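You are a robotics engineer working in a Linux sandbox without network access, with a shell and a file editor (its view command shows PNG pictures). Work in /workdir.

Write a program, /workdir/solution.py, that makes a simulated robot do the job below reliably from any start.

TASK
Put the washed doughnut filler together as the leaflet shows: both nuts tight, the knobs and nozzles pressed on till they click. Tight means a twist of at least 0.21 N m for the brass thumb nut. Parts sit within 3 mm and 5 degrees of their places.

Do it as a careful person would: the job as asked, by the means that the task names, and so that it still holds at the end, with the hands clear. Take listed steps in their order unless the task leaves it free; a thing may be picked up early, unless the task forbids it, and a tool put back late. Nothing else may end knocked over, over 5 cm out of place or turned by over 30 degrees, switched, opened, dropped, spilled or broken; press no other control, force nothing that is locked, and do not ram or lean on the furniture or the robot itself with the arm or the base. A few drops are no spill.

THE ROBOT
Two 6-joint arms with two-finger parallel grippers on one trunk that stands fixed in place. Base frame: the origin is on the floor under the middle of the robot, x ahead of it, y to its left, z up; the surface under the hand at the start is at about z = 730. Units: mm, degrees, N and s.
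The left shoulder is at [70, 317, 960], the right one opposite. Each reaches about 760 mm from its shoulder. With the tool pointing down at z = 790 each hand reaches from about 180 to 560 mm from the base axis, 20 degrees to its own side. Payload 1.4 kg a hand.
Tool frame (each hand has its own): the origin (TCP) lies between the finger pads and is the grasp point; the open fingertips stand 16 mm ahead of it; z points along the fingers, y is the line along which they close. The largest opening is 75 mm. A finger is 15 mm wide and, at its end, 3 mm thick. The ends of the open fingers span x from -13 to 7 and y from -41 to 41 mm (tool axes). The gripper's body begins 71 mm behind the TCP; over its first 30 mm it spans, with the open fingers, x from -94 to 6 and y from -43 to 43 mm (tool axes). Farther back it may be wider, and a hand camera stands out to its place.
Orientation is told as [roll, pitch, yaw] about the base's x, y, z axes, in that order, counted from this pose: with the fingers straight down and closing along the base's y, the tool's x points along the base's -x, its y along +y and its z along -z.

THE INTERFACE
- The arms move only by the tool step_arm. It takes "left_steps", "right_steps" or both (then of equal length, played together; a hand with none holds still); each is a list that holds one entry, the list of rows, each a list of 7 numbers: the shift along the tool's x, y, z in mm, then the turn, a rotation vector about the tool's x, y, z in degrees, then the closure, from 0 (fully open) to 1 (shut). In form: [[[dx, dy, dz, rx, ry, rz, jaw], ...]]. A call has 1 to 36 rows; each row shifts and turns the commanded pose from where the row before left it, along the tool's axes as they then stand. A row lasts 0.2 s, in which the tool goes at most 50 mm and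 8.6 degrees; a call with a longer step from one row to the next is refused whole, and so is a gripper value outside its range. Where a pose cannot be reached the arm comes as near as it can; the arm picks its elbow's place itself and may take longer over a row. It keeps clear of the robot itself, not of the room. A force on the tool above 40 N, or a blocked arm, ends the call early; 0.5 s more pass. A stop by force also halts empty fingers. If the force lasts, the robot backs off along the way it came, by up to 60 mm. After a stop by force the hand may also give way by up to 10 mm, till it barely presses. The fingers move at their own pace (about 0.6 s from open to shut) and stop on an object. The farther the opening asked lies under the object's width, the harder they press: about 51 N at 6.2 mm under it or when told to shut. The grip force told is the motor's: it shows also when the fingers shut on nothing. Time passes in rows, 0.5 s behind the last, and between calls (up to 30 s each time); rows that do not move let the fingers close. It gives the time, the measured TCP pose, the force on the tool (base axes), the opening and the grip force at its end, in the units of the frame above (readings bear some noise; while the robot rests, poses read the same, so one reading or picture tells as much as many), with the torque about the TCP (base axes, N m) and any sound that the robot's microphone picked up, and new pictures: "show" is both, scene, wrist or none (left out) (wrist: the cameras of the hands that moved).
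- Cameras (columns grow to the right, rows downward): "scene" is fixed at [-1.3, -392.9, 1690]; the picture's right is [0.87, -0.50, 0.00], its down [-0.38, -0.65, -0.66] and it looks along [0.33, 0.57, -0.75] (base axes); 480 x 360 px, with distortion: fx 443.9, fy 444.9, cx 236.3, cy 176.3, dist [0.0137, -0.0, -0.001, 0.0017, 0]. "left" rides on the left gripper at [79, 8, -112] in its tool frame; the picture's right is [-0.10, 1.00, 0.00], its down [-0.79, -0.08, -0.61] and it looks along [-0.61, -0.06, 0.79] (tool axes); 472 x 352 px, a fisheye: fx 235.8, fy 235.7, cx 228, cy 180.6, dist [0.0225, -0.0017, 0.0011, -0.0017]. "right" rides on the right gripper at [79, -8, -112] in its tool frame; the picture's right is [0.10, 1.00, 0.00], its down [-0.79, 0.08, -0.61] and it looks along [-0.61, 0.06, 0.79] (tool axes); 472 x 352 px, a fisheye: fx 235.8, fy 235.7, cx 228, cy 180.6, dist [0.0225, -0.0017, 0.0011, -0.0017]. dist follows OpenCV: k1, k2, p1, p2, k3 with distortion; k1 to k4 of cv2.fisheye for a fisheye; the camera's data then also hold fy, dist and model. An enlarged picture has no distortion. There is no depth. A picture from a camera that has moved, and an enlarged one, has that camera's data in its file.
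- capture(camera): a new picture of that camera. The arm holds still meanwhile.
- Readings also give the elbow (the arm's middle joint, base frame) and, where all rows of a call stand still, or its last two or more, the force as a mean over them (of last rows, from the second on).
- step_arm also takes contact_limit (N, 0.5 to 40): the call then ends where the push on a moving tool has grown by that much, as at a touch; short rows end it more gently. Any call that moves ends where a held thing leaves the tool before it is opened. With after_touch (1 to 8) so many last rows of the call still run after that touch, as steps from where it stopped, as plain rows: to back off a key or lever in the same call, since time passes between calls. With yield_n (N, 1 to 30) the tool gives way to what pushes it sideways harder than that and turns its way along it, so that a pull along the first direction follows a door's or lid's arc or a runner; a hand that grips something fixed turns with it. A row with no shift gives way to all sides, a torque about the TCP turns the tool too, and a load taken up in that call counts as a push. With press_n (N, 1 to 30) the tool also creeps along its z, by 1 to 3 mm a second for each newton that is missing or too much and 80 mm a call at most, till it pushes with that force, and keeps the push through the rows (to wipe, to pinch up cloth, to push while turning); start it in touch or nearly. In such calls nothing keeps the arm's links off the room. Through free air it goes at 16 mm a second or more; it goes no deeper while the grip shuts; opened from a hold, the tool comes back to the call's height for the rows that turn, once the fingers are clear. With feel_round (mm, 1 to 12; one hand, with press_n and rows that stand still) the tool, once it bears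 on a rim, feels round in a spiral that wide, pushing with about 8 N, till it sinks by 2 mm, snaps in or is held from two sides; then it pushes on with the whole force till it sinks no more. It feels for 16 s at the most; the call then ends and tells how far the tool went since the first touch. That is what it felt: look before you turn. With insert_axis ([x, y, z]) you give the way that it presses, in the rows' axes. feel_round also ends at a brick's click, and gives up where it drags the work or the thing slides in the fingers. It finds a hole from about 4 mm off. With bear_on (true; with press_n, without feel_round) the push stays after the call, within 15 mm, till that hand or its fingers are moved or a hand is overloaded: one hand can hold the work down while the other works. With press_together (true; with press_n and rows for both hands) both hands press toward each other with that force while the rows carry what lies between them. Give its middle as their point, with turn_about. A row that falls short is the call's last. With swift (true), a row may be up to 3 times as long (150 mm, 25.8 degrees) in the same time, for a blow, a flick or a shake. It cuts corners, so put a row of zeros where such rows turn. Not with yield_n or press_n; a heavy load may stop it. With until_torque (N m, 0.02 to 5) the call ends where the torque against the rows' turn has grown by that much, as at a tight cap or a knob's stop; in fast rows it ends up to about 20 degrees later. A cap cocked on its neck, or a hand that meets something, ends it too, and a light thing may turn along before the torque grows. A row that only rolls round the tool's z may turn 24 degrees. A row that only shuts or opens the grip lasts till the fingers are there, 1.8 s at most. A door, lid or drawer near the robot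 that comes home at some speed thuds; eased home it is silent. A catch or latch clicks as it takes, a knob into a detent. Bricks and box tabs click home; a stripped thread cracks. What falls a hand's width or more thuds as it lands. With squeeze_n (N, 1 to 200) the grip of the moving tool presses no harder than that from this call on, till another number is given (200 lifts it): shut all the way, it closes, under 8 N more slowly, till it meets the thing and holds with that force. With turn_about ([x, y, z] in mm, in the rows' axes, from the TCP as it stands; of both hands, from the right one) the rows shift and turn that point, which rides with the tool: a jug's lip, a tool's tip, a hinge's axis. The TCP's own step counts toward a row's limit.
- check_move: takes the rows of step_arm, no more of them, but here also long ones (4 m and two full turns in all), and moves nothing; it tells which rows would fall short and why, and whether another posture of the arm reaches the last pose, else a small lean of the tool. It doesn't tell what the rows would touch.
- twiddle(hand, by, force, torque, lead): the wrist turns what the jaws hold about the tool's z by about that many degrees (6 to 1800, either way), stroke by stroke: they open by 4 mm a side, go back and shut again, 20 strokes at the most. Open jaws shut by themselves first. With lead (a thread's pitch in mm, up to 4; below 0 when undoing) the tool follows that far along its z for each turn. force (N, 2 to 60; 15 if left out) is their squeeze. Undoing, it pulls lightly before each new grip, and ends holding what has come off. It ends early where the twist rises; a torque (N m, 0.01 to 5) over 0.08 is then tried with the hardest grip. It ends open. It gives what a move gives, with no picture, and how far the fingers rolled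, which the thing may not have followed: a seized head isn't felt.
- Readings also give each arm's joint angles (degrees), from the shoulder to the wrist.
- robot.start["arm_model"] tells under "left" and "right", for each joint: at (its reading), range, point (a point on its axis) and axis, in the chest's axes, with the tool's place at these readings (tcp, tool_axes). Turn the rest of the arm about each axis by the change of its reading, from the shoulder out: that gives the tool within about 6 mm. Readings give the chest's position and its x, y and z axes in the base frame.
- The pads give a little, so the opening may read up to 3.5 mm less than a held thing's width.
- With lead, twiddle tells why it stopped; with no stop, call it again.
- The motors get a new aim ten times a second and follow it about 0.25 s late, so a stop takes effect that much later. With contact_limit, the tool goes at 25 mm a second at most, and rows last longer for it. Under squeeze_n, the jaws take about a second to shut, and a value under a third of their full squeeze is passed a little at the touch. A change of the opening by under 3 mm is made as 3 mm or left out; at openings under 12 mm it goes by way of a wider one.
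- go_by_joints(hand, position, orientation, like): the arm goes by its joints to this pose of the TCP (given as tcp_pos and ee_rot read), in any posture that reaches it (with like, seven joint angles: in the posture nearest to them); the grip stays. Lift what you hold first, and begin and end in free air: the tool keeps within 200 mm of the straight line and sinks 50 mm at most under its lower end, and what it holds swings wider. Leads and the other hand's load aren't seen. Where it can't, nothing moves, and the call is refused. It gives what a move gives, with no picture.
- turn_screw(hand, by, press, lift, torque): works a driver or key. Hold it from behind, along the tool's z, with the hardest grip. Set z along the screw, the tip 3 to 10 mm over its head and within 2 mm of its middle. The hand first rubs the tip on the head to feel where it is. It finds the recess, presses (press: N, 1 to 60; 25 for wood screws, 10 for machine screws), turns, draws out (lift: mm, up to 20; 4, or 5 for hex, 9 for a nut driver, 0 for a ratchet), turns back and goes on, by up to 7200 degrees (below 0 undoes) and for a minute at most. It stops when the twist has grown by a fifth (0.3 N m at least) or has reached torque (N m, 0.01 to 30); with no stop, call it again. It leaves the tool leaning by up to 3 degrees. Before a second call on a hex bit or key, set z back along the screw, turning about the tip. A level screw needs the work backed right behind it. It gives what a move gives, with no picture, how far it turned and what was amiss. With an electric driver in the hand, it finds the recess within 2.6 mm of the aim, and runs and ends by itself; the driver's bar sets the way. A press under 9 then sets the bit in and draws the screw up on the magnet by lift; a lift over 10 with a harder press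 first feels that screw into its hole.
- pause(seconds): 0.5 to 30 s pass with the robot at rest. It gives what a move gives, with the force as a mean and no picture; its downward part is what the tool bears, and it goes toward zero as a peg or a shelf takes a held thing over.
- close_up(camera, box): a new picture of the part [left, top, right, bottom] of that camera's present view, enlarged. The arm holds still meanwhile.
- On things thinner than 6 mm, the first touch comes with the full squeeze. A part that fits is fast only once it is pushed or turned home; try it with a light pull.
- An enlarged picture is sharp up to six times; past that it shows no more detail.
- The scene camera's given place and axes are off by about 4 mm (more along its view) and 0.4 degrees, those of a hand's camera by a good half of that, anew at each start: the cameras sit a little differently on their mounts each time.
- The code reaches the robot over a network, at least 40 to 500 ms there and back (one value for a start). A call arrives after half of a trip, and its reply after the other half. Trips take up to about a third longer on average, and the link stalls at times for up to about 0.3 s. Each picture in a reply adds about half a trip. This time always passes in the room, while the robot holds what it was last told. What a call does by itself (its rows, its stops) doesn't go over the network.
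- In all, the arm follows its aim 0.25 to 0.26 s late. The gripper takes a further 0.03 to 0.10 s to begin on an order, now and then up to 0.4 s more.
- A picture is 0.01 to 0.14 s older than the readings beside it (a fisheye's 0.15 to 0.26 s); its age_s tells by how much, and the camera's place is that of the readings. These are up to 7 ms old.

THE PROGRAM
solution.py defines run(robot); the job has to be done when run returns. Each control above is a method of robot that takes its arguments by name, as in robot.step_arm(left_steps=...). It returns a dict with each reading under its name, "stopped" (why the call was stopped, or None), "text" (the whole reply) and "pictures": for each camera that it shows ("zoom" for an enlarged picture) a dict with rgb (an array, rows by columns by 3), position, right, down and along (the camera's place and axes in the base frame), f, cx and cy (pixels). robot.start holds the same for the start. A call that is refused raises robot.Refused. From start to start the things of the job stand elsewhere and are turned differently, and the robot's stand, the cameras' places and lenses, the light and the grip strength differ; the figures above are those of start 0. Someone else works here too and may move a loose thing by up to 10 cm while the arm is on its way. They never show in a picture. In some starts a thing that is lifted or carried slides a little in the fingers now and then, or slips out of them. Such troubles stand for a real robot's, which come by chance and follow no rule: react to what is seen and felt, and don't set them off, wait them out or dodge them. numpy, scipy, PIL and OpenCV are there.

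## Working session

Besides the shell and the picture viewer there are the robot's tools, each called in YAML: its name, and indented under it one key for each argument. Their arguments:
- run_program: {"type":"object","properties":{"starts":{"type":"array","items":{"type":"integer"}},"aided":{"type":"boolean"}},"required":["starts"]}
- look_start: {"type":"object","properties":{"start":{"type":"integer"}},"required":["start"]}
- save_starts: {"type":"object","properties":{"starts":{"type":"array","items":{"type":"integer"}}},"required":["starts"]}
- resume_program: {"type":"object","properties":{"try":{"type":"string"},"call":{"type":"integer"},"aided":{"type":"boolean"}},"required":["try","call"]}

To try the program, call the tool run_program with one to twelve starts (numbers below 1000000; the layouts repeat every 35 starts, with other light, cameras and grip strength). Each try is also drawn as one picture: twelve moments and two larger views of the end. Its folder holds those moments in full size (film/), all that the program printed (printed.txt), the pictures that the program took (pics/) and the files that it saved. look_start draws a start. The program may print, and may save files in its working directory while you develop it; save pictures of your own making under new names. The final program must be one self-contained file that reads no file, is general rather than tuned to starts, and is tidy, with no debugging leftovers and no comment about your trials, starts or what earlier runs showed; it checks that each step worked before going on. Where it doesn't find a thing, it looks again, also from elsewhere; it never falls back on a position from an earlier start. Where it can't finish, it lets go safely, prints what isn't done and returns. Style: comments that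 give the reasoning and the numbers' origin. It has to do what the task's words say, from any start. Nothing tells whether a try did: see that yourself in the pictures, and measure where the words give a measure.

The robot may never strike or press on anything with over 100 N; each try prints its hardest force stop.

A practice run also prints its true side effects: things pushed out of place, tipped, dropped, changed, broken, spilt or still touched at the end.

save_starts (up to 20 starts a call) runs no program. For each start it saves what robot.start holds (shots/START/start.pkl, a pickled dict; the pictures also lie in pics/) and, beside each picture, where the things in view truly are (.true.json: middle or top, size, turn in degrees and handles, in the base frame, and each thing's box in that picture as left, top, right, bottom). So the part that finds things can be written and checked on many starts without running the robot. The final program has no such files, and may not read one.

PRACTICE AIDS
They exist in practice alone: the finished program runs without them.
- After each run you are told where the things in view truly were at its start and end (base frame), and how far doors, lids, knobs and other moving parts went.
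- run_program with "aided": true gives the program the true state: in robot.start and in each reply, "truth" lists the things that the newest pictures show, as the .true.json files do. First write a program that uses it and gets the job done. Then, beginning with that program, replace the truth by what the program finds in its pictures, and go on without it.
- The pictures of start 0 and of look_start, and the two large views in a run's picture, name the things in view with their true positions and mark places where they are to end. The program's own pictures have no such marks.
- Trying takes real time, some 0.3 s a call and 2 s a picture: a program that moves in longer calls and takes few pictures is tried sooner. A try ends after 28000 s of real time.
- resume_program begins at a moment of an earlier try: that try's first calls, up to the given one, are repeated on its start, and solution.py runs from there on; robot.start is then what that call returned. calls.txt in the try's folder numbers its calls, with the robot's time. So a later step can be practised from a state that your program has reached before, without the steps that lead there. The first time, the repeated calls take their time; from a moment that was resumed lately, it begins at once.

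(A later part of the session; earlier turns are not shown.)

```bash
cd /workdir; cat src/i_bench.py; cat src/h_grasp.py
```

```text
# ---------------------------------------------------------------------------------------------
# Looking round the bench
# ---------------------------------------------------------------------------------------------
class Bench:
    """What is known of the bench, and the ways of finding out more."""

    def __init__(self, robot):
        self.scene = scene = Scene()
        self.left, self.right = (Arm(robot, scene, side) for side in ("left", "right"))
        self.left.other, self.right.other, self.body = self.right, self.left, scene.anchor
        self.watcher = Watcher(robot, scene, (self.left, self.right))
        self.deep_tray, self.flat_tray, self.leaflet, self.room = (
            scene.add(None, np.eye(4), [0] * 6, shape) for shape in (DEEP_TRAY, FLAT_TRAY, LEAFLET, ROOM))
        self.parts = [self.new_part(kind) for kind in [BALL] * 3 + [NUT] * 2 + [BARREL] * 3]
        self.trays = (self.deep_tray, DEEP_TRAY_HOLDS), (self.flat_tray, FLAT_TRAY_HOLDS)
        for tray, holds in self.trays:
            self.parts += [self.new_part(kind, tray, local) for kind, local in holds]
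        self.views, self.chance = [], np.random.default_rng(0)

    def new_part(self, kind, parent=None, local=np.eye(4)):
        part = self.scene.add(parent, local, SEATED, kind.shape)
        part.kind, part.lie, part.has_fallen = kind, LEVEL, False
        return part

    def picture(self, eye, points=None):
        """A view from an arm's camera or the watcher's: the whole of it, or enlarged round these points."""
        if points is None:
            return eye.view(eye.robot.capture(camera=eye.side)["pictures"][eye.side])
        eye.lens.pose = eye.camera.pose
        pixels, size = eye.lens.project(points), np.array(eye.lens.clear.shape[::-1])
        border, least = (8, 30) if eye is self.watcher else (15, 50)    # 30 px make the sharpest picture
        half = np.clip(np.ptp(pixels, axis=0).max() / 2 + border, least, 150)
        middle = np.clip((pixels.min(0) + pixels.max(0)) / 2, half + 1, size - 1 - half)
        box = [int(v) for v in (*(middle - half), *(middle + half))]
        return eye.view(eye.robot.close_up(camera=eye.side, box=box)["pictures"]["zoom"])

    def look(self, eye, points=None, without=()):
        """Take a picture and correct the scene by it. Gives the view."""
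        scene, view = self.scene, self.picture(eye, points)
        things = [thing for thing in scene.things if thing is not self.leaflet and thing not in without]
        before, is_rough = scene.save(), points is None or eye is self.watcher
        guess = scene.first_guess([thing for thing in things if thing is not eye.load], view) if is_rough else None
        matched, expected = sum(scene.fit(things, [view], 6, 4 if is_rough else 7, guess).values())
        note("look", eye, view, things, matched, expected)
        if matched < 0.25 * expected:   # a true match finds half of the edges or more
            scene.restore(before)
            view.pose = eye.camera.pose
        view.matched = matched * (matched > 0.3 * expected)
        return view

    def side_views(self, part, points, spots=None):
        """The watcher's view round these points, unless the part, or these spots of it, are hidden from it."""
        lens, spots = self.watcher.lens, apply(part.pose, part.shape.hull) if spots is None else spots
        lens.pose = self.watcher.camera.pose
        seen = lens.shows(spots) & in_sight(self.scene.solids([part]) + self.watcher.screens(), spots, lens.eye)
        views = [self.look(self.watcher, points, [part])] if seen.mean() > 0.2 else []
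        return [view for view in views if view.matched > 25]    # or else it is not known just where it looks

    def keep(self, view):
        """Keep a view for searching."""
        self.views.append(self.scene.kept(view, self.scene.things))

    def find_fixtures(self):
        """Look down from high up, to the front and to either side, till all four are found."""
        scene, arm = self.scene, self.left
        wanted = [(self.body, (280, 540), (120, 380)), (self.deep_tray, (180, 480), (400, 640)),
                  (self.flat_tray, (240, 560), (-200, 80))]
        self.right.park()
        for azimuth, radius, tilt in ((25, 325, 3), (0, 325, 3), (-30, 325, 3), (-30, 380, 18), (-5, 380, 18),
                                      (30, 380, 18), (15, 285, 3), (-15, 285, 3), (40, 340, 8), (-40, 340, 8)):
            arm.find_way(joints_of(tool_at(arm, azimuth, radius, 990, tilt), arm.shoulder))
            was_lost = self.body not in scene.things
            view = self.look(arm) if scene.things else self.picture(arm)
            for fixture, xs, ys in wanted:
                if fixture not in scene.things:
                    held = [part for part in self.parts if part.parent is fixture]
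                    find_fixture(scene, [view], [fixture] + held, xs, ys)
            if self.body not in scene.things:
                continue
            if was_lost:
                scene.reset(self.room, self.body, np.eye(4), (5, 1, 0.3, 0, 0, 0.7))
                scene.things.append(self.room)
            self.keep(view)
            if len(self.views) >= 3 and all(fixture in scene.things for fixture, _, _ in wanted):
                x, y, _ = apply(self.body.pose, 230 * X[None])[0]    # the leaflet stands behind the filler
                find_fixture(scene, self.views, [self.leaflet], (x - 60, x + 60), (y - 140, y + 140), 0.28)
            if self.leaflet in scene.things:
                self.views = [scene.kept(view, scene.things) for view in self.views]
                return
        raise Mishap("the filler, its trays or its leaflet are not to be seen")

    def vantages(self, arm):
        """Tool poses to look from, well clear of what is known and above anything that is not."""
        poses = tool_at(arm, *lattice(range(-60, 81, 14), range(230, 600, 70), (880, 930, 980),
                                      (-12, 8, 28), (-85, 0, 85)).T)
        joints = arm.readings_for(poses)
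        clear = arm.gaps(np.nan_to_num(joints), 75, self.scene.solids([arm.load]), True).min(1) > 19
        # With the elbow bent more the arm nears the trunk, and stretched more it is less exact.
        return poses[clear & (arm.spare(joints) > 5) & (joints[:, 2] < 58) & (joints[:, 2] > -48)]

    def sights(self, arm, cameras, points, within=None):
        """How well each camera pose shows each point (within a part): 1 from 250 mm, less from farther off."""
        solids = self.scene.solids([part for part in self.parts if part.kind is BALL or part is within])
        merit, arm.lens.pose = np.zeros((len(cameras), len(points))), arm.camera.pose
        arm.lens.blind(arm.blinds() + [apply(load.pose, load.shape.hull) for load in [arm.load] if load])
        for row, arm.lens.pose in zip(merit, cameras):
            row[:] = arm.lens.shows(points) * (250 / norm(points - arm.lens.eye).clip(250)) ** 2
            row[row > 0] *= in_sight(solids, points[row > 0], arm.lens.eye)
        return merit

    def places(self, step, middle=None, radius=np.inf):
        """A lattice of places on the bench, as far as the arms reach."""
        places = apply(self.body.pose, lattice(np.arange(-220, 290, step), np.arange(-440, 520, step), [0]))
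        return places if middle is None else places[norm((places - middle)[:, :2]) < radius]

    def scan(self, places, most):
        """Take the views that add most to what the kept ones show of these places."""
        arm, solids = self.left, self.scene.solids()
        points = np.column_stack([places[:, :2], floor_at(solids, places) + 12])
        points = points[gap(solids, points, 12) > 8]
        poses = self.vantages(arm)
        poses = self.chance.permutation(poses)[:300]
        merits = self.sights(arm, poses @ arm.camera.local, points).clip(max=0.6)
        need = 1.2 - self.sights(arm, np.reshape([view.pose for view in self.views], (-1, 4, 4)), points).clip(max=0.6).sum(0)
        chosen = []
        while len(chosen) < most:
            gains = (merits * need.clip(0) ** 2).sum(1)
            gains[chosen] = 0
            if gains.max() < 0.5:
                break
            chosen.append(np.argmax(gains))
            need -= merits[chosen[-1]]
        note("scan", len(points), len(chosen), (need > 0.6).mean(), (need > 1.1).mean())
        joints = list(arm.readings_for(poses[chosen])) if chosen else []
        while joints:
            closest = joints.pop(np.argmin(norm((joints - arm.joints) * [2, 2, 2, 1, 1, 0.7])))
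            with contextlib.suppress(Mishap):    # the other views will do
                arm.travel(arm.chain(closest)[-1])
                self.keep(self.look(arm))

    def go_to_see(self, *faces, within=None, stay=True):
        """Go where the camera best shows one of these faces (points, normal). Gives which one."""
        arm = self.left
        self.right.park()
        poses = np.concatenate([[arm.hand.pose], self.vantages(arm)])
        cameras, merits = poses @ arm.camera.local, []
        for points, normal in faces:
            sights = points.mean(0) - place_of(cameras)
            slant, off_centre = angle(-sights, normal), angle(cameras[:, :3, 2], sights)
            # From 35 degrees off its normal, a face shows and so does how far away it is.
            merits.append(self.sights(arm, cameras, points, within).mean(1) * np.interp(slant, (52, 70), (1, 0.1))
                          * np.exp(-((slant - 35) / 50) ** 2 - (off_centre / 60) ** 2))
        worth = np.max(merits, 0) / (1 + norm(place_of(poses) - place_of(arm.hand.pose)) / 1500) + 1e-6
        worth[0] *= stay
        for best in peaks(worth, place_of(poses), 4, 30):
            with contextlib.suppress(Mishap):
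                if best:
                    arm.travel(poses[best])
                return np.argmax(merits, 0)[best]
        raise Mishap("there is no way to a place to look from")

    def confirm(self, arm, part, doubt):
        """Look at a part from where the hand is, and fit it anew. If it is not there, it is lost."""
        scene, hull = self.scene, part.shape.hull + 8 * unit(part.shape.hull)
        views = [self.look(arm, without=[part]), self.look(arm, apply(part.pose, hull), [part]),
                 *self.side_views(part, apply(part.pose, hull))]
        scene.set_down(part, part.pose, doubt)
        if doubt is SUNK:
            shifts = lattice(*[np.arange(-2, 2.1)] * 2, np.arange(-4, 6.1)) @ part.local[:3, :3].T
        else:
            shifts = lattice(*[np.linspace(-1, 1, 41) * (2 if doubt is SEATED else 16)] * 2, [0])
        if refit(scene, part, doubt, views, shifts) < PLAIN:
            scene.lose(part)
            raise Mishap(f"the {part.kind.name} is not where it was")
        return views[1]

    def look_over(self, part, doubt):
        """Confirm a part from above. At a grazing angle, a shift along the line of sight does not show."""
        self.go_to_see((apply(part.pose, part.shape.skin), Z), within=part)
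        self.confirm(self.left, part, doubt)

    def tell_ends(self, part, doubt):
        """Confirm a part, and which way round it is, by the ring that only its foot shows."""
        radius, heights = MARKS[part.kind]
        ends = np.array([np.eye(4), turn(X, 180)]) @ shift(part.kind.size[2] / 2 * Z)
        seen = self.go_to_see(*[(apply(end, 8 * circle(5) + Z), end[:3, 2]) for end in part.pose @ ends])
        view = self.confirm(self.left, part, doubt)
        end = part.pose @ ends[seen]
        tangents, slack = np.cross(Z, circle(30)) @ end[:3, :3].T, 0.7 * view.focal[0] / norm(view.eye - place_of(end))
        ring = max(view.edges_near(view.lines(apply(end, radius * circle(30) + off), tangents), np.full(30, slack))[1].mean()
                   for off in lattice((-1.5, 0, 1.5), (-1.5, 0, 1.5), heights))
        note("ends", part, seen, ring)
        if (ring > 0.3) != seen:    # most of it is found where it is there, and a tenth where it is not
            part.local = part.local @ shift(heights[-1] * Z) @ turn(X, 180)
            self.confirm(self.left, part, doubt)

    def best_fit(self, part, guesses, close):
        """How a part lies, as (likeness, pose, doubt), by enlarged views and by guesses (pose, doubt)."""
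        scene, views, results = self.scene, self.views[-12:], []

        def best_with(guesses):
            for pose, doubt in guesses:
                settle(scene, part, pose, doubt, views)
                score = settle(scene, part, part.pose, doubt, close, 6)
                results.append((score * (0.85 if doubt in (ASKEW, LEANING) else 1), part.pose, doubt))
            return max(results, key=lambda result: result[0])

        score, pose, doubt = best_with(guesses)
        if 0.3 * PLAIN < score < 1.6 * PLAIN and part.kind is not BALL:    # it may lie otherwise than guessed
            found = find_part(scene, part, [views[-1], *close], self.places(3, place_of(guesses[0][0]), 24), 2)
            score, pose, doubt = best_with(item[1:] for item in found)
        if 0.6 * PLAIN < score < 1.6 * PLAIN and part.kind is not BALL:
            found = find_near(scene, part, views + close, pose, LEANING, self.chance)
            score, pose, doubt = best_with(item[1:] for item in found)
        if score > 0.6 * PLAIN and part.kind is KNOB:    # or the other way round
            score, pose, doubt = best_with([(pose @ turn(X, 180), doubt)])
        note("inspect", part, [r[0] for r in results], pose, close)
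        return score, pose, doubt

    def inspect(self, part, guesses):
        """Go close, and keep the guess (pose, doubt) that enlarged views bear out, if any."""
        scene, arm, middle = self.scene, self.left, place_of(guesses[0][0])
        spots = middle + 0.5 * part.kind.size.min() * np.array([X, -X, Y, -Y, Z])
        self.go_to_see((spots, Z))
        wide, points = self.look(arm), middle + 0.6 * part.kind.size.max() * np.vstack([np.eye(3), -np.eye(3)])
        close = [self.picture(arm, points), *self.side_views(part, points, spots)]
        self.views.append(scene.kept(wide, scene.things))
        score, pose, doubt = self.best_fit(part, guesses, [scene.kept(view, scene.things) for view in close])
        if score > PLAIN:
            scene.set_down(part, pose, doubt)
            scene.things.append(part)
            part.lie = doubt
            if part.kind in MARKS:
                self.tell_ends(part, doubt)

    def holders(self, kind):
        """The poses of the trays' empty holders for such a part."""
        poses = [tray.pose @ local for tray, holds in self.trays for held, local in holds if held is kind]
        return [pose for pose in poses if gap(self.scene.solids(), place_of(pose)) > 0]

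    def search(self, parts, places, holes):
        """Search the kept views for these parts, all of one kind, and inspect what turns up."""
        scene = self.scene
        found = find_part(scene, parts[0], self.views, places, 20)
        for pose in holes:
            found.append((settle(scene, parts[0], pose, SUNK, self.views), parts[0].pose, SUNK))
            if found[-1][0] < 2 * PLAIN:
                found += find_near(scene, parts[0], self.views, pose, ASKEW, self.chance)
        found.sort(key=lambda item: -item[0])
        for _ in range(len(parts) + 3):
            if not parts or not found or found[0][0] < 0.08:
                break
            near = [norm(place_of(pose) - place_of(found[0][1])) < 0.8 * parts[0].kind.size.min() for _, pose, _ in found]
            with contextlib.suppress(Mishap):
                self.inspect(parts[0], [item[1:] for item, is_near in zip(found, near) if is_near][:4])
            if parts[0] in scene.things:
                self.views = [scene.kept(view, parts[:1]) for view in self.views]
                parts.pop(0)
            found = [item for item, is_near in zip(found, near) if not is_near]

    def lost(self, kind):
        return [part for part in self.parts if part.kind is kind and part not in self.scene.things]

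    def find_parts(self, kinds, middle=None, radius=np.inf, holes=()):
        """Look for the parts of these kinds whose place is not known, also in the given holes."""
        self.scan(self.places(25, middle, radius), 12)
        for view in self.views:
            view.pose = view.camera.pose
        for kind in kinds:
            if self.lost(kind):
                self.search(self.lost(kind), self.places(4, middle, radius), [*holes, *self.holders(kind)])


# ---------------------------------------------------------------------------------------------
# Grasps. A part is taken with a grasp that also suits the place it goes to; if there is none,
# it is first put down somewhere else, or another way up, by either arm.
# ---------------------------------------------------------------------------------------------
class Grasp:
    """The tool's pose in a part's frame, the width that it spans, and how far it opens for it."""

    def __init__(self, pose, width, opening, cost=0.0):
        self.pose, self.width, self.opening, self.cost = pose, width, opening, cost


@functools.cache
def grasps_of(kind):
    """The fingers close across the part's length at one of its holds, at any pitch."""
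    # Where on the pads the part is pinched (x, z), and the cost: the tips are for parts that lie low.
    pinches = [(-3, 8, 0), (-1, 11.5, 0.4)] + [(0, 9.5, 0)] * (kind is NUT) + [(1, 12.5, 3)] * (kind in (BALL, NUT))
    pitches = [0] if kind is BALL else range(-170, 190, 10) if kind.is_round else range(-50, 60, 10)
    if kind is NUT:
        pitches = [*pitches, *lattice((-45, -35, 35, 45), (0, 180)).sum(1)]
    if kind is PISTON:   # it also serves as a poker, at the very end of the arm's reach
        pitches = [*pitches, -25, -15, 15, 25]
    if kind is NOZZLE:   # there is little room between the clamp plate and the robot's stand
        pitches = [*range(-120, -50, 10), *range(-45, 50, 15), *np.arange(50, 101, 2.5), 110, 120]
    frames = [((shift(along * Z) if kind.is_round else shift(along * Y) @ turn(Z, 90)) @ turn(Y, pitch), width, cost)
              for along, width, cost in kind.holds for pitch in pitches]
    if kind in (BARREL, NUT):   # end to end, for one that lies far away
        frames.append((turn(X, 90), kind.size[2], 2))
    grasps = [Grasp(frame @ DOWN @ shift((-x, 0, -z)), width, min(75, width + play), cost + tips + tight)
              for frame, width, cost in frames for x, z, tips in pinches for play, tight in ((15, 0), (8, 1.5))]
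    return np.array([g for g in grasps if (
        gap(kind.shape.solids, apply(g.pose, HAND[:, :3] + g.width / 2 * HAND[:, 4:] * Y), 50) > HAND[:, 3] - 0.6).all()])


# The shut fingers with the back of either one, which slopes by 9 degrees, flat on a nozzle's tip.
PRODS = [Grasp(shift(35 * Z) @ turn(X, side * 99) @ shift((5, side * 4.5, -6)), 0, 0) for side in (1, -1)]
# The shut fingers as a thing to push with, leaning any way about their tips.
POKES = [Grasp(turn(X, roll) @ turn(Y, pitch) @ DOWN @ shift((2, 0, -13)), 0, 0)
         for roll in (0, 20, -20, 40, -40) for pitch in (0, 20, -20, 40, -40)]
# A piston that is pushed with may lean about its foot by so little.
LEANS = np.array([np.eye(4), *(turn(axis, lean) for lean in (4, 8) for axis in circle(4))])


def efforts(arm, poses, grasps, way_out, solids, wanted=True, back_off=BACK_OFF, pushed=()):
    """What each wanted grasp costs on a part at the best of these poses, and the tool pose for it.

    The part comes free by the shift `way_out`; the `pushed` solids count only before that.
    """
    tools = poses @ np.array([grasp.pose for grasp in grasps])[:, None]
    costs = 3 * (1 + tools[..., 2, 2])    # the fingers had best point down
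    costs[(costs > 3.3) | (leeway(joints_of(tools, arm.shoulder)) < -4) | ~np.reshape(wanted, (-1, 1))] = np.inf
    wide, shut = np.transpose([(grasp.opening, grasp.width) for grasp in grasps])
    for lift, back, openings in (0, 0, wide), (1, 0, shut), (0, 1, wide), (0.3, 0, shut), (0, 0.4, wide), (0, 0, shut):
        alive = np.nonzero(np.isfinite(costs))
        if not len(alive[0]) or back and not back_off:
            continue
        stations = shift(lift * way_out) @ tools[alive] @ shift(-back * back_off * Z)
        joints = arm.readings_for(stations)
        spare = arm.spare(joints)
        gaps = arm.gaps(np.nan_to_num(joints), openings[alive[0]], solids + [*pushed] * (not lift))
        cost = ((7 - gaps).clip(0) ** 2).sum(1) / 120 + (15 - spare).clip(0) ** 2 / 200
        cost += 4 * np.exp(-(norm((np.nan_to_num(joints)[:, None] - arm.snags) * LEVERS) / 60) ** 2).sum(1)
        if back == 1:   # from here the camera has to see the part
            cost += 3 * ~in_sight(solids, place_of(stations @ arm.camera.local), place_of(poses[0]))
        cost *= bool(lift or openings is wide)
        costs[alive] += np.where((spare < 0) | (gaps.min(1) < arm.margin), np.inf, cost)
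    return costs.min(1), tools[np.arange(len(grasps)), costs.argmin(1)]
```

```bash
cd /workdir; cat src/j_hands.py; cat dev/harness.py; cat dev/build.py
```

```text
# ---------------------------------------------------------------------------------------------
# Taking parts and putting them in their places
# ---------------------------------------------------------------------------------------------
IN_HAND = (2, 0.3, 2, 0.5, 3, 0.5)   # between the pads a part may slide and pitch, but little else


class Seat:
    """A place for a part, in the body's frame, with z as the way out.

    The part goes in by `depth`, is slid on with up to `force`, and is let go `short` of its place.
    A resting place is a seat without any of these, where the part may lie any way up.
    """

    def __init__(self, kind, local, depth=0.0, force=0.0, short=0.0, attitude=np.eye(4), cost=0):
        self.kind, self.local, self.attitude, self.cost = kind, local, attitude, cost
        self.depth, self.force, self.short = depth, force, short
        self.part, self.needs_click = None, kind in (KNOB, NOZZLE)


class Hands(Bench):
    def mouth(self, seat):
        return self.body.pose @ seat.local

    def above(self, seat, height, off=(0, 0)):
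        """The pose of a part at a height over its seat."""
        return self.mouth(seat) @ shift((*off, height)) @ seat.attitude

    def offset(self, part, seat):
        """Where a part is, counted from its seat."""
        return place_of(inverse(self.mouth(seat)) @ part.pose)

    def skew(self, part, seat):
        goal = self.above(seat, 0)
        return norm(turn_of(inverse(self.spun_like(part, goal)) @ part.pose))

    def is_in(self, part, seat):
        """Whether a part has gone into its seat, if not all the way."""
        *off, height = self.offset(part, seat)
        return seat.depth and norm(off) < 4.5 and height < seat.depth - 3 and self.skew(part, seat) < 8

    @staticmethod
    def spun_like(part, goal):
        """Of all poses that look like the goal, the one that the part comes to by the least turn."""
        pose = part.pose
        if part.kind is BALL:
            wanted = pose.copy()
        elif part.kind.is_round:
            wanted = swing(pose[:3, 2], goal[:3, 2]) @ pose
        else:
            wanted = min(goal @ part.kind.spins, key=lambda spun: norm(turn_of(inverse(spun) @ pose)))
        wanted[:3, 3] = place_of(goal)
        return wanted

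    def aim(self, arm, goal):
        """The tool pose that brings the held part to a pose."""
        return self.spun_like(arm.load, goal) @ inverse(arm.load.local)

    def release_height(self, arm, seat):
        """A ball that has slid up between the pads is let go that much higher, or the fingers would jam."""
        slid = place_of(arm.load.pose) - place_of(arm.hand.pose @ inverse(arm.load.grasp.pose))
        return seat.short + max(slid[2], 0) * (seat.kind is BALL and seat.depth > 0)

    def seat_efforts(self, arm, part, seat, grasps, wanted=True):
        # Between the spigots and the robot's own stand, the hand has to make do with less room.
        ahead, back_off = (7, 25) if seat.kind is NOZZLE and seat.depth else (12, BACK_OFF)
        way_out, solids = (seat.depth - seat.short + ahead) * self.mouth(seat)[:3, 2], self.scene.solids([part])
        return efforts(arm, self.above(seat, seat.short) @ part.kind.spins, grasps, way_out, solids, wanted, back_off)

    def pick(self, arm, part, grasp, tool, doubt):
        """Go to a part, see just where it is, and grip it."""
        arm.grip(grasp.opening)
        skin, eye = apply(part.pose, part.shape.skin), place_of(tool @ shift(-BACK_OFF * Z) @ arm.camera.local)
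        hidden = doubt is not SUNK and in_sight(self.scene.solids([part]), skin, eye).mean() < 0.4
        if hidden or doubt is not SUNK and angle(eye - place_of(part.pose), Z) > 55:
            self.look_over(part, doubt)
            doubt = SEATED    # known that well now
        arm.travel(tool @ shift(-BACK_OFF * Z))
        if hidden:
            self.look(arm)
        else:
            self.confirm(arm, part, doubt)
        spins = part.pose @ part.kind.spins @ grasp.pose
        planned = tool  # dev
        tool = spins[np.argmin(norm(turn_of(inverse(spins) @ tool)))]
        room = arm.gaps(arm.readings_for(tool), grasp.opening, self.scene.solids([part])).min()
        note("pick", part, tool, twist_between(planned, tool, place_of(tool)), room)
        if room < -1:
            raise Mishap(f"the {part.kind.name} lies otherwise than it seemed")
        arm.settle(tool @ shift(-25 * Z), 3)
        try:
            arm.settle(tool, 1.3)
            arm.grip(0)
            note("gripped", arm.opening, grasp.width)
            if not -min(5, 0.6 * grasp.width) < arm.opening - grasp.width < 2.5:
                raise Mishap(f"the fingers missed the {part.kind.name}")
        except Mishap:
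            arm.back_off(max(grasp.opening, arm.opening + 8))
            raise
        arm.load, part.grasp, part.gripped = part, grasp, arm.opening
        # The pads centre and square the part between them; along them it stays where it was.
        off = place_of(inverse(arm.hand.pose) @ part.pose) - place_of(inverse(grasp.pose))
        self.scene.reset(part, arm.hand, shift(off * [1, 0, 1]) @ inverse(grasp.pose), IN_HAND)

    def look_close(self, arm, seat, slide=4):
        """Enlarged looks at the held part and its seat. The part may have slid and pitched that far."""
        part = arm.load
        poses = np.array([part.pose, self.above(seat, seat.depth / 2)])
        points, steps = apply(poses, part.shape.hull).reshape(-1, 3), np.arange(-slide, slide + 0.1, 0.8)
        views = [self.look(arm, points, [part]), *self.side_views(part, points)]
        return refit(self.scene, part, IN_HAND, views, lattice(steps, [0], steps), np.outer(range(-slide, slide + 1, 4), Y))

    def bring(self, arm, seat):
        """Carry the held part to just before its seat, and see how it lies in the fingers."""
        part = arm.load
        costs, tools = self.seat_efforts(arm, part, seat, [part.grasp])
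        if not np.isfinite(costs[0]):
            raise Mishap(f"the {part.kind.name} cannot be brought there as it is held")
        ahead = np.outer(np.add((16, 13, 10, 7), seat.depth - seat.short), self.mouth(seat)[:3, 2])
        arm.travel(arm.first_free(shift(ahead) @ tools[0]))
        self.look(arm, without=[part])
        plain = PLAIN * part.kind.is_round    # the fingers hide most of a slab's edges
        if self.look_close(arm, seat, 12) < plain:
            self.look_close(arm, seat, 24)
        hovers = [self.aim(arm, self.above(seat, seat.depth + more)) for more in (7, 5.5, 4)]
        arm.glide(arm.first_free(np.array(hovers)), 8)
        if self.look_close(arm, seat) < plain and seat.depth:
            raise Mishap(f"the {part.kind.name} is not held as it seemed")
        goal = self.aim(arm, self.above(seat, self.release_height(arm, seat)))
        room = arm.gaps(arm.readings_for(goal), arm.opening, self.scene.solids([part])).min()
        note("inhand", twist_between(inverse(part.grasp.pose), part.local, place_of(part.local)), room)
        if room < -3:
            raise Mishap(f"the {part.kind.name} has slid too far in the fingers")

    def lean(self, arm, tool, force, point, pace):
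        """Send the tool to a pose, and have it push on from there with a force at a point."""
        goal, onward = arm.readings_for(np.array([tool, shift(4 * unit(force)) @ tool]))
        arm.steer([goal + arm.sag() + (3 * (onward - goal)).clip(-FRICTION, FRICTION) + arm.give(force, point)], pace)

    def push(self, arm, seat, height, force, pace=4, off=(0, 0)):
        """Push the held part toward a height over its seat. Gives the height that it gets to."""
        inward = -self.mouth(seat)[:3, 2]
        tip = place_of(arm.load.pose) + seat.kind.size[2] / 2 * inward
        self.lean(arm, self.aim(arm, self.above(seat, height, off)), force * inward, tip, pace)
        return self.offset(arm.load, seat)[2]

    def enter(self, arm, seat):
        """Tap the held part lightly on its seat's mouth, at and round the aim, till it goes in."""
        top = seat.depth
        for count, off in enumerate([0 * X] * 2 + [*(1.3 * circle(4)), 0 * X, *(2.4 * circle(6))]):
            if count in (2, 6):
                self.look_close(arm, seat)
            arm.settle(self.aim(arm, self.above(seat, top + 2.5, off[:2])), 0.8, 3)
            hover = self.offset(arm.load, seat)  # dev
            height = self.push(arm, seat, seat.depth - 4, 1.5, off=off[:2])
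            if seat.depth - 3.5 <= height < seat.depth - 1:    # it may be in, and only rubbing
                height = self.push(arm, seat, seat.depth - 5, min(seat.force, 5), off=off[:2])
            note("tap", off, hover, self.offset(arm.load, seat), arm.reply["left_contact_force"])
            if height < seat.depth - 3.5:
                return
            top = max(seat.depth, height)
            arm.glide(self.aim(arm, self.above(seat, top + 6)))
        if seat.kind is KNOB and arm.load.has_fallen:    # its ends look much alike
            arm.load.local = arm.load.local @ turn(X, 180)
        raise Mishap(f"the {seat.kind.name} does not go in")

    def slide(self, arm, seat):
        """Push the held part on, harder whenever it stops, up to the seat's force."""
        force, height = 2, self.offset(arm.load, seat)[2]
        while True:
            before, height = height, self.push(arm, seat, max(height - 10, min(height, seat.short) - 1), force, 6)
            note("slide", force, self.offset(arm.load, seat), self.skew(arm.load, seat), arm.reply["left_contact_force"])
            if before - height < 3 or height < -3:
                if force >= seat.force:
                    break
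                force = min(force + 4, seat.force)
        if seat.kind is NUT and height < -6.5:    # only its boss takes the thread
            arm.load.local = arm.load.local @ shift(5 * Z) @ turn(X, 180)
            raise Mishap("the nut is upside down")
        # Any part is seen to in the next look, but a nozzle that is not on up to its catch would fall off.
        if seat.kind is NOZZLE and seat.depth:
            self.look_close(arm, seat)
            if self.offset(arm.load, seat)[2] > seat.short + 2:    # it has slid in the fingers instead
                self.push(arm, seat, seat.short - 1, seat.force, 6)
                self.look_close(arm, seat)
            height = self.offset(arm.load, seat)[2]
            note("on", self.offset(arm.load, seat), self.skew(arm.load, seat))
        if height > seat.short + (4 if seat.kind is NOZZLE else 9):
            raise Mishap(f"the {seat.kind.name} sticks on its way in")

    def click(self, arm, seat, point):
        """Thrust at a part that the hand bears on, till it clicks. That takes some 15 N."""
        clicks = arm.clicks
        for force in 13, 17, 21:
            if arm.clicks == clicks:
                arm.thrust(-force * self.mouth(seat)[:3, 2], point)
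                note("thrust", force, arm.clicks - clicks, arm.hand.pose)
        seat.needs_click = arm.clicks == clicks

    def prod(self, arm, part, seat):
        """Click a nozzle home with the flat back of a finger, where a grip has no room to do it."""
        inward, pose = -self.mouth(seat)[:3, 2], self.above(seat, self.offset(part, seat)[2])
        costs, tools = efforts(arm, pose @ part.kind.spins, PRODS, -12 * inward, self.scene.solids([part]))
        if not np.isfinite(costs.min()):
            raise Mishap("there is no room to push the nozzle")
        tool, tip = tools[costs.argmin()], place_of(pose) - part.kind.size[2] / 2 * inward
        note("prod", costs, tool)
        if arm.gaps(arm.joints, 0, self.scene.solids()).min() < 3:    # the nozzle is still between the fingers
            self.go_to_see((apply(pose, part.shape.skin), Z), within=part, stay=False)
        arm.grip(0, 20)
        arm.travel(shift(-12 * inward) @ tool @ shift(-25 * Z))
        self.look(arm)
        arm.settle(shift(-6 * inward) @ tool, 2)
        try:
            self.lean(arm, tool, 3 * inward, tip, 6)
            touch = twist_between(tool, arm.hand.pose, tip)[:3]
            note("touch", touch)
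            if touch @ inward > 9:
                raise Mishap("the finger missed the nozzle")
            self.click(arm, seat, tip)
        finally:
            arm.glide(shift(-12 * inward) @ tool)
            arm.glide(shift(-12 * inward) @ tool @ shift(-25 * Z))

    def put(self, arm, seat):
        """Put the held part in a seat and let go of it."""
        part = arm.load
        if not self.is_in(part, seat):
            self.bring(arm, seat)
            if seat.force:
                self.enter(arm, seat)
        if seat.force:
            self.slide(arm, seat)
            if part.kind is KNOB and seat.needs_click:
                self.click(arm, seat, place_of(part.pose))
        else:
            arm.settle(self.aim(arm, self.above(seat, self.release_height(arm, seat) or 2.5)), 1.5)
            if not seat.short:   # till the bench takes its weight
                self.push(arm, seat, -0.5, part.kind.weight + 0.3)
        self.scene.set_down(part, self.above(seat, seat.short * bool(seat.force)), SUNK)
        arm.load, part.lie = None, LEVEL
        arm.back_off(part.grasp.opening)


"""Runs the sources with logging and checkpoints; resumes from a checkpoint when the robot starts mid-way."""
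import os; os.environ['OMP_NUM_THREADS']='1'; os.environ['OPENBLAS_NUM_THREADS']='1'
import sys,glob,pickle,time,traceback,json,shutil
import numpy as np, cv2
cv2.setNumThreads(1)
np.set_printoptions(precision=2,suppress=True,linewidth=200)
T0=time.time()
def P(v,k): return v
for f in sorted(glob.glob(os.environ.get('SRC','/workdir/src')+'/*.py')): exec(compile(open(f).read(),f,'exec'))
G=dict(globals())
IDS={id(v):('g',k) for k,v in G.items() if isinstance(v,(Shape,Kind)) or k in('LEVEL','LEANING','SEATED','SUNK','ASKEW')}
for k,v in G.items():
    if isinstance(v,Kind): IDS[id(v.shape)]=('s',k)
S=type('S',(),dict(robot=None,job=None,n=0,f=None,pics=0,t=0))
class Pk(pickle.Pickler):
    def persistent_id(s,o):
        if isinstance(o,Rob): return ('r',0)
        if isinstance(o,Grasp):
            for k,v in G.items():
                if isinstance(v,Kind) and any(o is g for g in grasps_of(v)): return ('gr',(k,list(grasps_of(v)).index(o)))
        return IDS.get(id(o))
class Up(pickle.Unpickler):
    def persistent_load(s,p): return S.robot if p[0]=='r' else G[p[1]] if p[0]=='g' else grasps_of(G[p[1][0]])[p[1][1]] if p[0]=='gr' else G[p[1]].shape
class Replay:
    """Gives back a run's replies in order, whatever is asked."""
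    Refused=KeyError
    def __init__(s,d): s.f=open(d+'/log.pkl','rb'); s.start=s.next()[2]
    def next(s):
        n,k,r=pickle.load(s.f)
        for p in r['pictures'].values(): p['rgb']=cv2.imdecode(p['rgb'],1)
        return n,k,r
    def __getattr__(s,n):
        def f(**k):
            m,_,r=s.next(); assert m==n,(m,n); return r
        return f
def replay(d,ck=None):
    """A job on a replayed run, from its start or from a checkpoint of that same run."""
    d=glob.glob('/workdir/runs/'+d)[0]; rp=Replay(d); S.robot=Rob(rp); S.n=0
    if ck is None: S.job=Job(S.robot); return S.job
    job=restore(d+'/ck_%s.pkl'%ck); first=int(open(d+'/dev.log').readline().split()[0]) if rp.start.get('time_s',1)>0 else 0
    for _ in range(S.n-first): pickle.load(rp.f)
    return job
class Rob:
    def __init__(s,r):
        s.r=r; s.start=r.start; s.Refused=r.Refused; s.f=None if isinstance(r,Replay) else open('log.pkl','wb'); s.dump('start',{},r.start)
    def dump(s,n,k,r):
        if not s.f: return
        r=dict(r); r['pictures']={c:{**p,'rgb':cv2.imencode('.png',p['rgb'])[1]} for c,p in r.get('pictures',{}).items()}
        pickle.dump((n,k,r),s.f); s.f.flush()
    def __getattr__(s,n):
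        def f(**k):
            r=getattr(s.r,n)(**k); s.dump(n,k,r); S.n+=1; S.t=r.get('time_s',S.t)
            o={a:b for a,b in k.items() if not a.endswith('_steps') and a not in('camera','box','squeeze_n','position','orientation','hand','swift','until_torque')}
            if o or r.get('stopped'): log('  call',n,o,'STOP' if r.get('stopped') else '',r.get('stopped') or '',extra(r))
            elif n=='step_arm' and extra(r).split(' F=')[0].strip(' |'): log('  call',n,extra(r))
            return r
        return f
def extra(r):
    skip=('time_s','left_','right_','chest','left joints','right joints','stopped')
    h='left'
    return ' | '.join(l for l in r['text'].split('\n') if not l.startswith(skip))+(' F=%s T=%s w=%s'%(r.get(h+'_mean force',r.get(h+'_contact_force')),r.get(h+'_wrist_torque'),r.get(h+'_grip_width')) if 'time_s' in r else '')
def log(*a):
    if S.f: print('%4d %4.0f %3.0f %4.0f'%(S.n,S.t,time.process_time(),time.time()-T0),*a,file=S.f,flush=True)
    else: print(*a)
def overlay(view,scene,things,sc=2,im=None,col=(0,255,0)):
    if im is None:
        im=cv2.resize(view.image,None,fx=sc,fy=sc,interpolation=cv2.INTER_CUBIC); m=cv2.resize(view.clear,None,fx=sc,fy=sc,interpolation=0)==0; im[m]=im[m]*.8+[0,0,30]
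    if not things: return im
    sol=scene.solids(things)+[s for t in things for s in t.shape.solids_at(t.pose)]
    for t,m in zip(things,scene.samples(view,things,sol)):
        if not m.any(): continue
        p,tg=(a[m] for a in t.shape.outline(t.pose,view.eye)); u,al,ac=view.lines(p,tg)
        for a,b in zip(u,al):
            q=(a+.5)*sc-.5; cv2.line(im,tuple(np.round((q-1.2*b)*16).astype(int)),tuple(np.round((q+1.2*b)*16).astype(int)),col,1,cv2.LINE_AA,4)
    return im
def fmt(x):
    if isinstance(x,Frame): return '%s%s'%(x.kind.name if hasattr(x,'kind') else 'frame',fmt(x.pose))
    if isinstance(x,np.ndarray) and x.shape==(4,4): return '(%.1f,%.1f,%.1f|z %.2f,%.2f,%.2f|x %.2f,%.2f,%.2f)'%(*place_of(x),*x[:3,2],*x[:3,0])
    if isinstance(x,(float,np.floating)): return '%.2f'%x
    if isinstance(x,(list,tuple)): return '['+' '.join(fmt(y) for y in x)+']'
    if isinstance(x,(dict,View)): return ''
    return str(x)
def snap(view,things,tag=''):
    if not S.f: return
    os.makedirs('ov',exist_ok=True)
    cv2.imwrite('ov/%04d%s.jpg'%(S.n,tag),overlay(view,S.job.scene,things,1.5)[...,::-1],[1,88])
def note(what,*a):
    if what=='look':
        arm,view,things,m,e=a; snap(view,things); log('  look',arm.side[0],'f%d'%view.focal[0],'%.2f of %d'%(m/(e+1e-9),e)); return
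    if what=='inspect':
        [snap(v,[Frame(None,a[2],None,a[0].shape)],'i'+'s'*i) for i,v in enumerate(a[-1])]; log(what,a[0].kind.name,fmt(a[1]),fmt(a[2])); return
    if what=='refit':
        [snap(v,[a[0]],'r'+'s'*i) for i,v in enumerate(a[-1])]; log('  refit',fmt(a[0]),fmt(a[1])); return
    if what=='view': snap(a[0],a[1],'v'); return
    log(what,*[fmt(x) for x in a])
def checkpoint(job,name):
    for v in job.views: v.maps={}
    views=job.views
    if name!='prepared': job.views=[]
    with open('ck_%s.pkl'%name,'wb') as f: Pk(f).dump((S.n,job))
    job.views=views
    r=job.left.reply
    json.dump([S.n,S.t,r['left_tcp_pos']],open('ck_%s.json'%name,'w'))
    log('CHECKPOINT',name,'call',S.n)
def upgrade(job):
    job.left.other,job.right.other=job.right,job.left
    for a in job.left,job.right: a.snags=getattr(a,"snags",np.zeros((0,6)))
    for a in job.left,job.right:
        if not hasattr(a,'chance'): a.chance=np.random.default_rng(0)
def restore(path):
    S.n,job=Up(open(path,'rb')).load(); S.job=job; upgrade(job)
    if len(job.scene.cov)<Scene.SIZE: n=len(job.scene.cov); c=np.zeros((Scene.SIZE,)*2); c[:n,:n]=job.scene.cov; job.scene.cov=c
    if not hasattr(job,'watcher'):
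        r=type('R',(),dict(start=Replay(os.path.dirname(path)).start)); job.watcher=Watcher(r,job.scene,(job.left,job.right)); job.watcher.robot=S.robot
        for a in job.left,job.right: a.margin=0.8; a.lens.screens=[]
        for p in job.parts: p.has_fallen=False
        for v in job.views: v.screens=[]
    if not hasattr(job.watcher,'mount'):
        sc=job.scene; w=job.watcher; n=len(sc.cov); c=np.zeros((Scene.SIZE,)*2); c[:n,:n]=sc.cov; sc.cov=c
        w.scene=sc; w.mount=w.camera; w.camera=sc.add(w.mount,np.eye(4),w.WOBBLE); w.lens.camera=w.camera
    if not hasattr(job.left.lens,'whole'):
        for a in job.left,job.right:
            l=a.lens; l.whole=np.zeros_like(l.clear); l.whole[4:-4,4:-4]=1; l.whole&=norm(np.indices(l.clear.shape).T-l.centre[::-1]).T<1.13*l.focal[0]
    return job
def run(robot,body):
    S.robot=robot=Rob(robot); S.f=open('dev.log','w'); job=None
    if robot.start.get('time_s',1)>0:
        want=json.load(open('/workdir/dev/resume.json')); start=os.getcwd().split('start')[-1].split('_')[0]
        job=restore(want[start]); log('resumed',want[start])
    try:
        if job is None:
            job=S.job=Job(robot); job.persist(None,job.prepare); checkpoint(job,'prepared')
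        body(job)
    except Exception:
        log(traceback.format_exc()); print(traceback.format_exc()[-400:])
"""Joins src/*.py into the single-file program, leaving out the development notes."""
import glob,re,ast,sys
out=[]
for f in sorted(glob.glob('/workdir/src/*.py')):
    lines=[l for l in open(f).read().rstrip('\n').split('\n') if not re.match(r'\s*note\(',l) and not l.endswith('# dev')]
    out.append('\n'.join(lines))
text='\n\n\n'.join(out)+'\n'
tree=ast.parse(text)
for fn in ast.walk(tree):
    if isinstance(fn,ast.FunctionDef):
        names=[n for n in ast.walk(fn) if isinstance(n,ast.Name)]
        unused={n.id for n in names if isinstance(n.ctx,ast.Store)}-{n.id for n in names if isinstance(n.ctx,ast.Load)}-{'_'}
        if unused: print('unused in',fn.name,unused)
words=re.findall(r'\w+',text)
for n in ast.walk(tree):
    if isinstance(n,(ast.FunctionDef,ast.ClassDef)) and words.count(n.name)<2 and not n.name.startswith('__'): print('never used',n.name)
open(sys.argv[1] if len(sys.argv)>1 else '/workdir/solution.py','w').write(text)
print(len(text.split('\n')),'lines; over 120:',sum(len(l)>120 for l in text.split('\n')))
```

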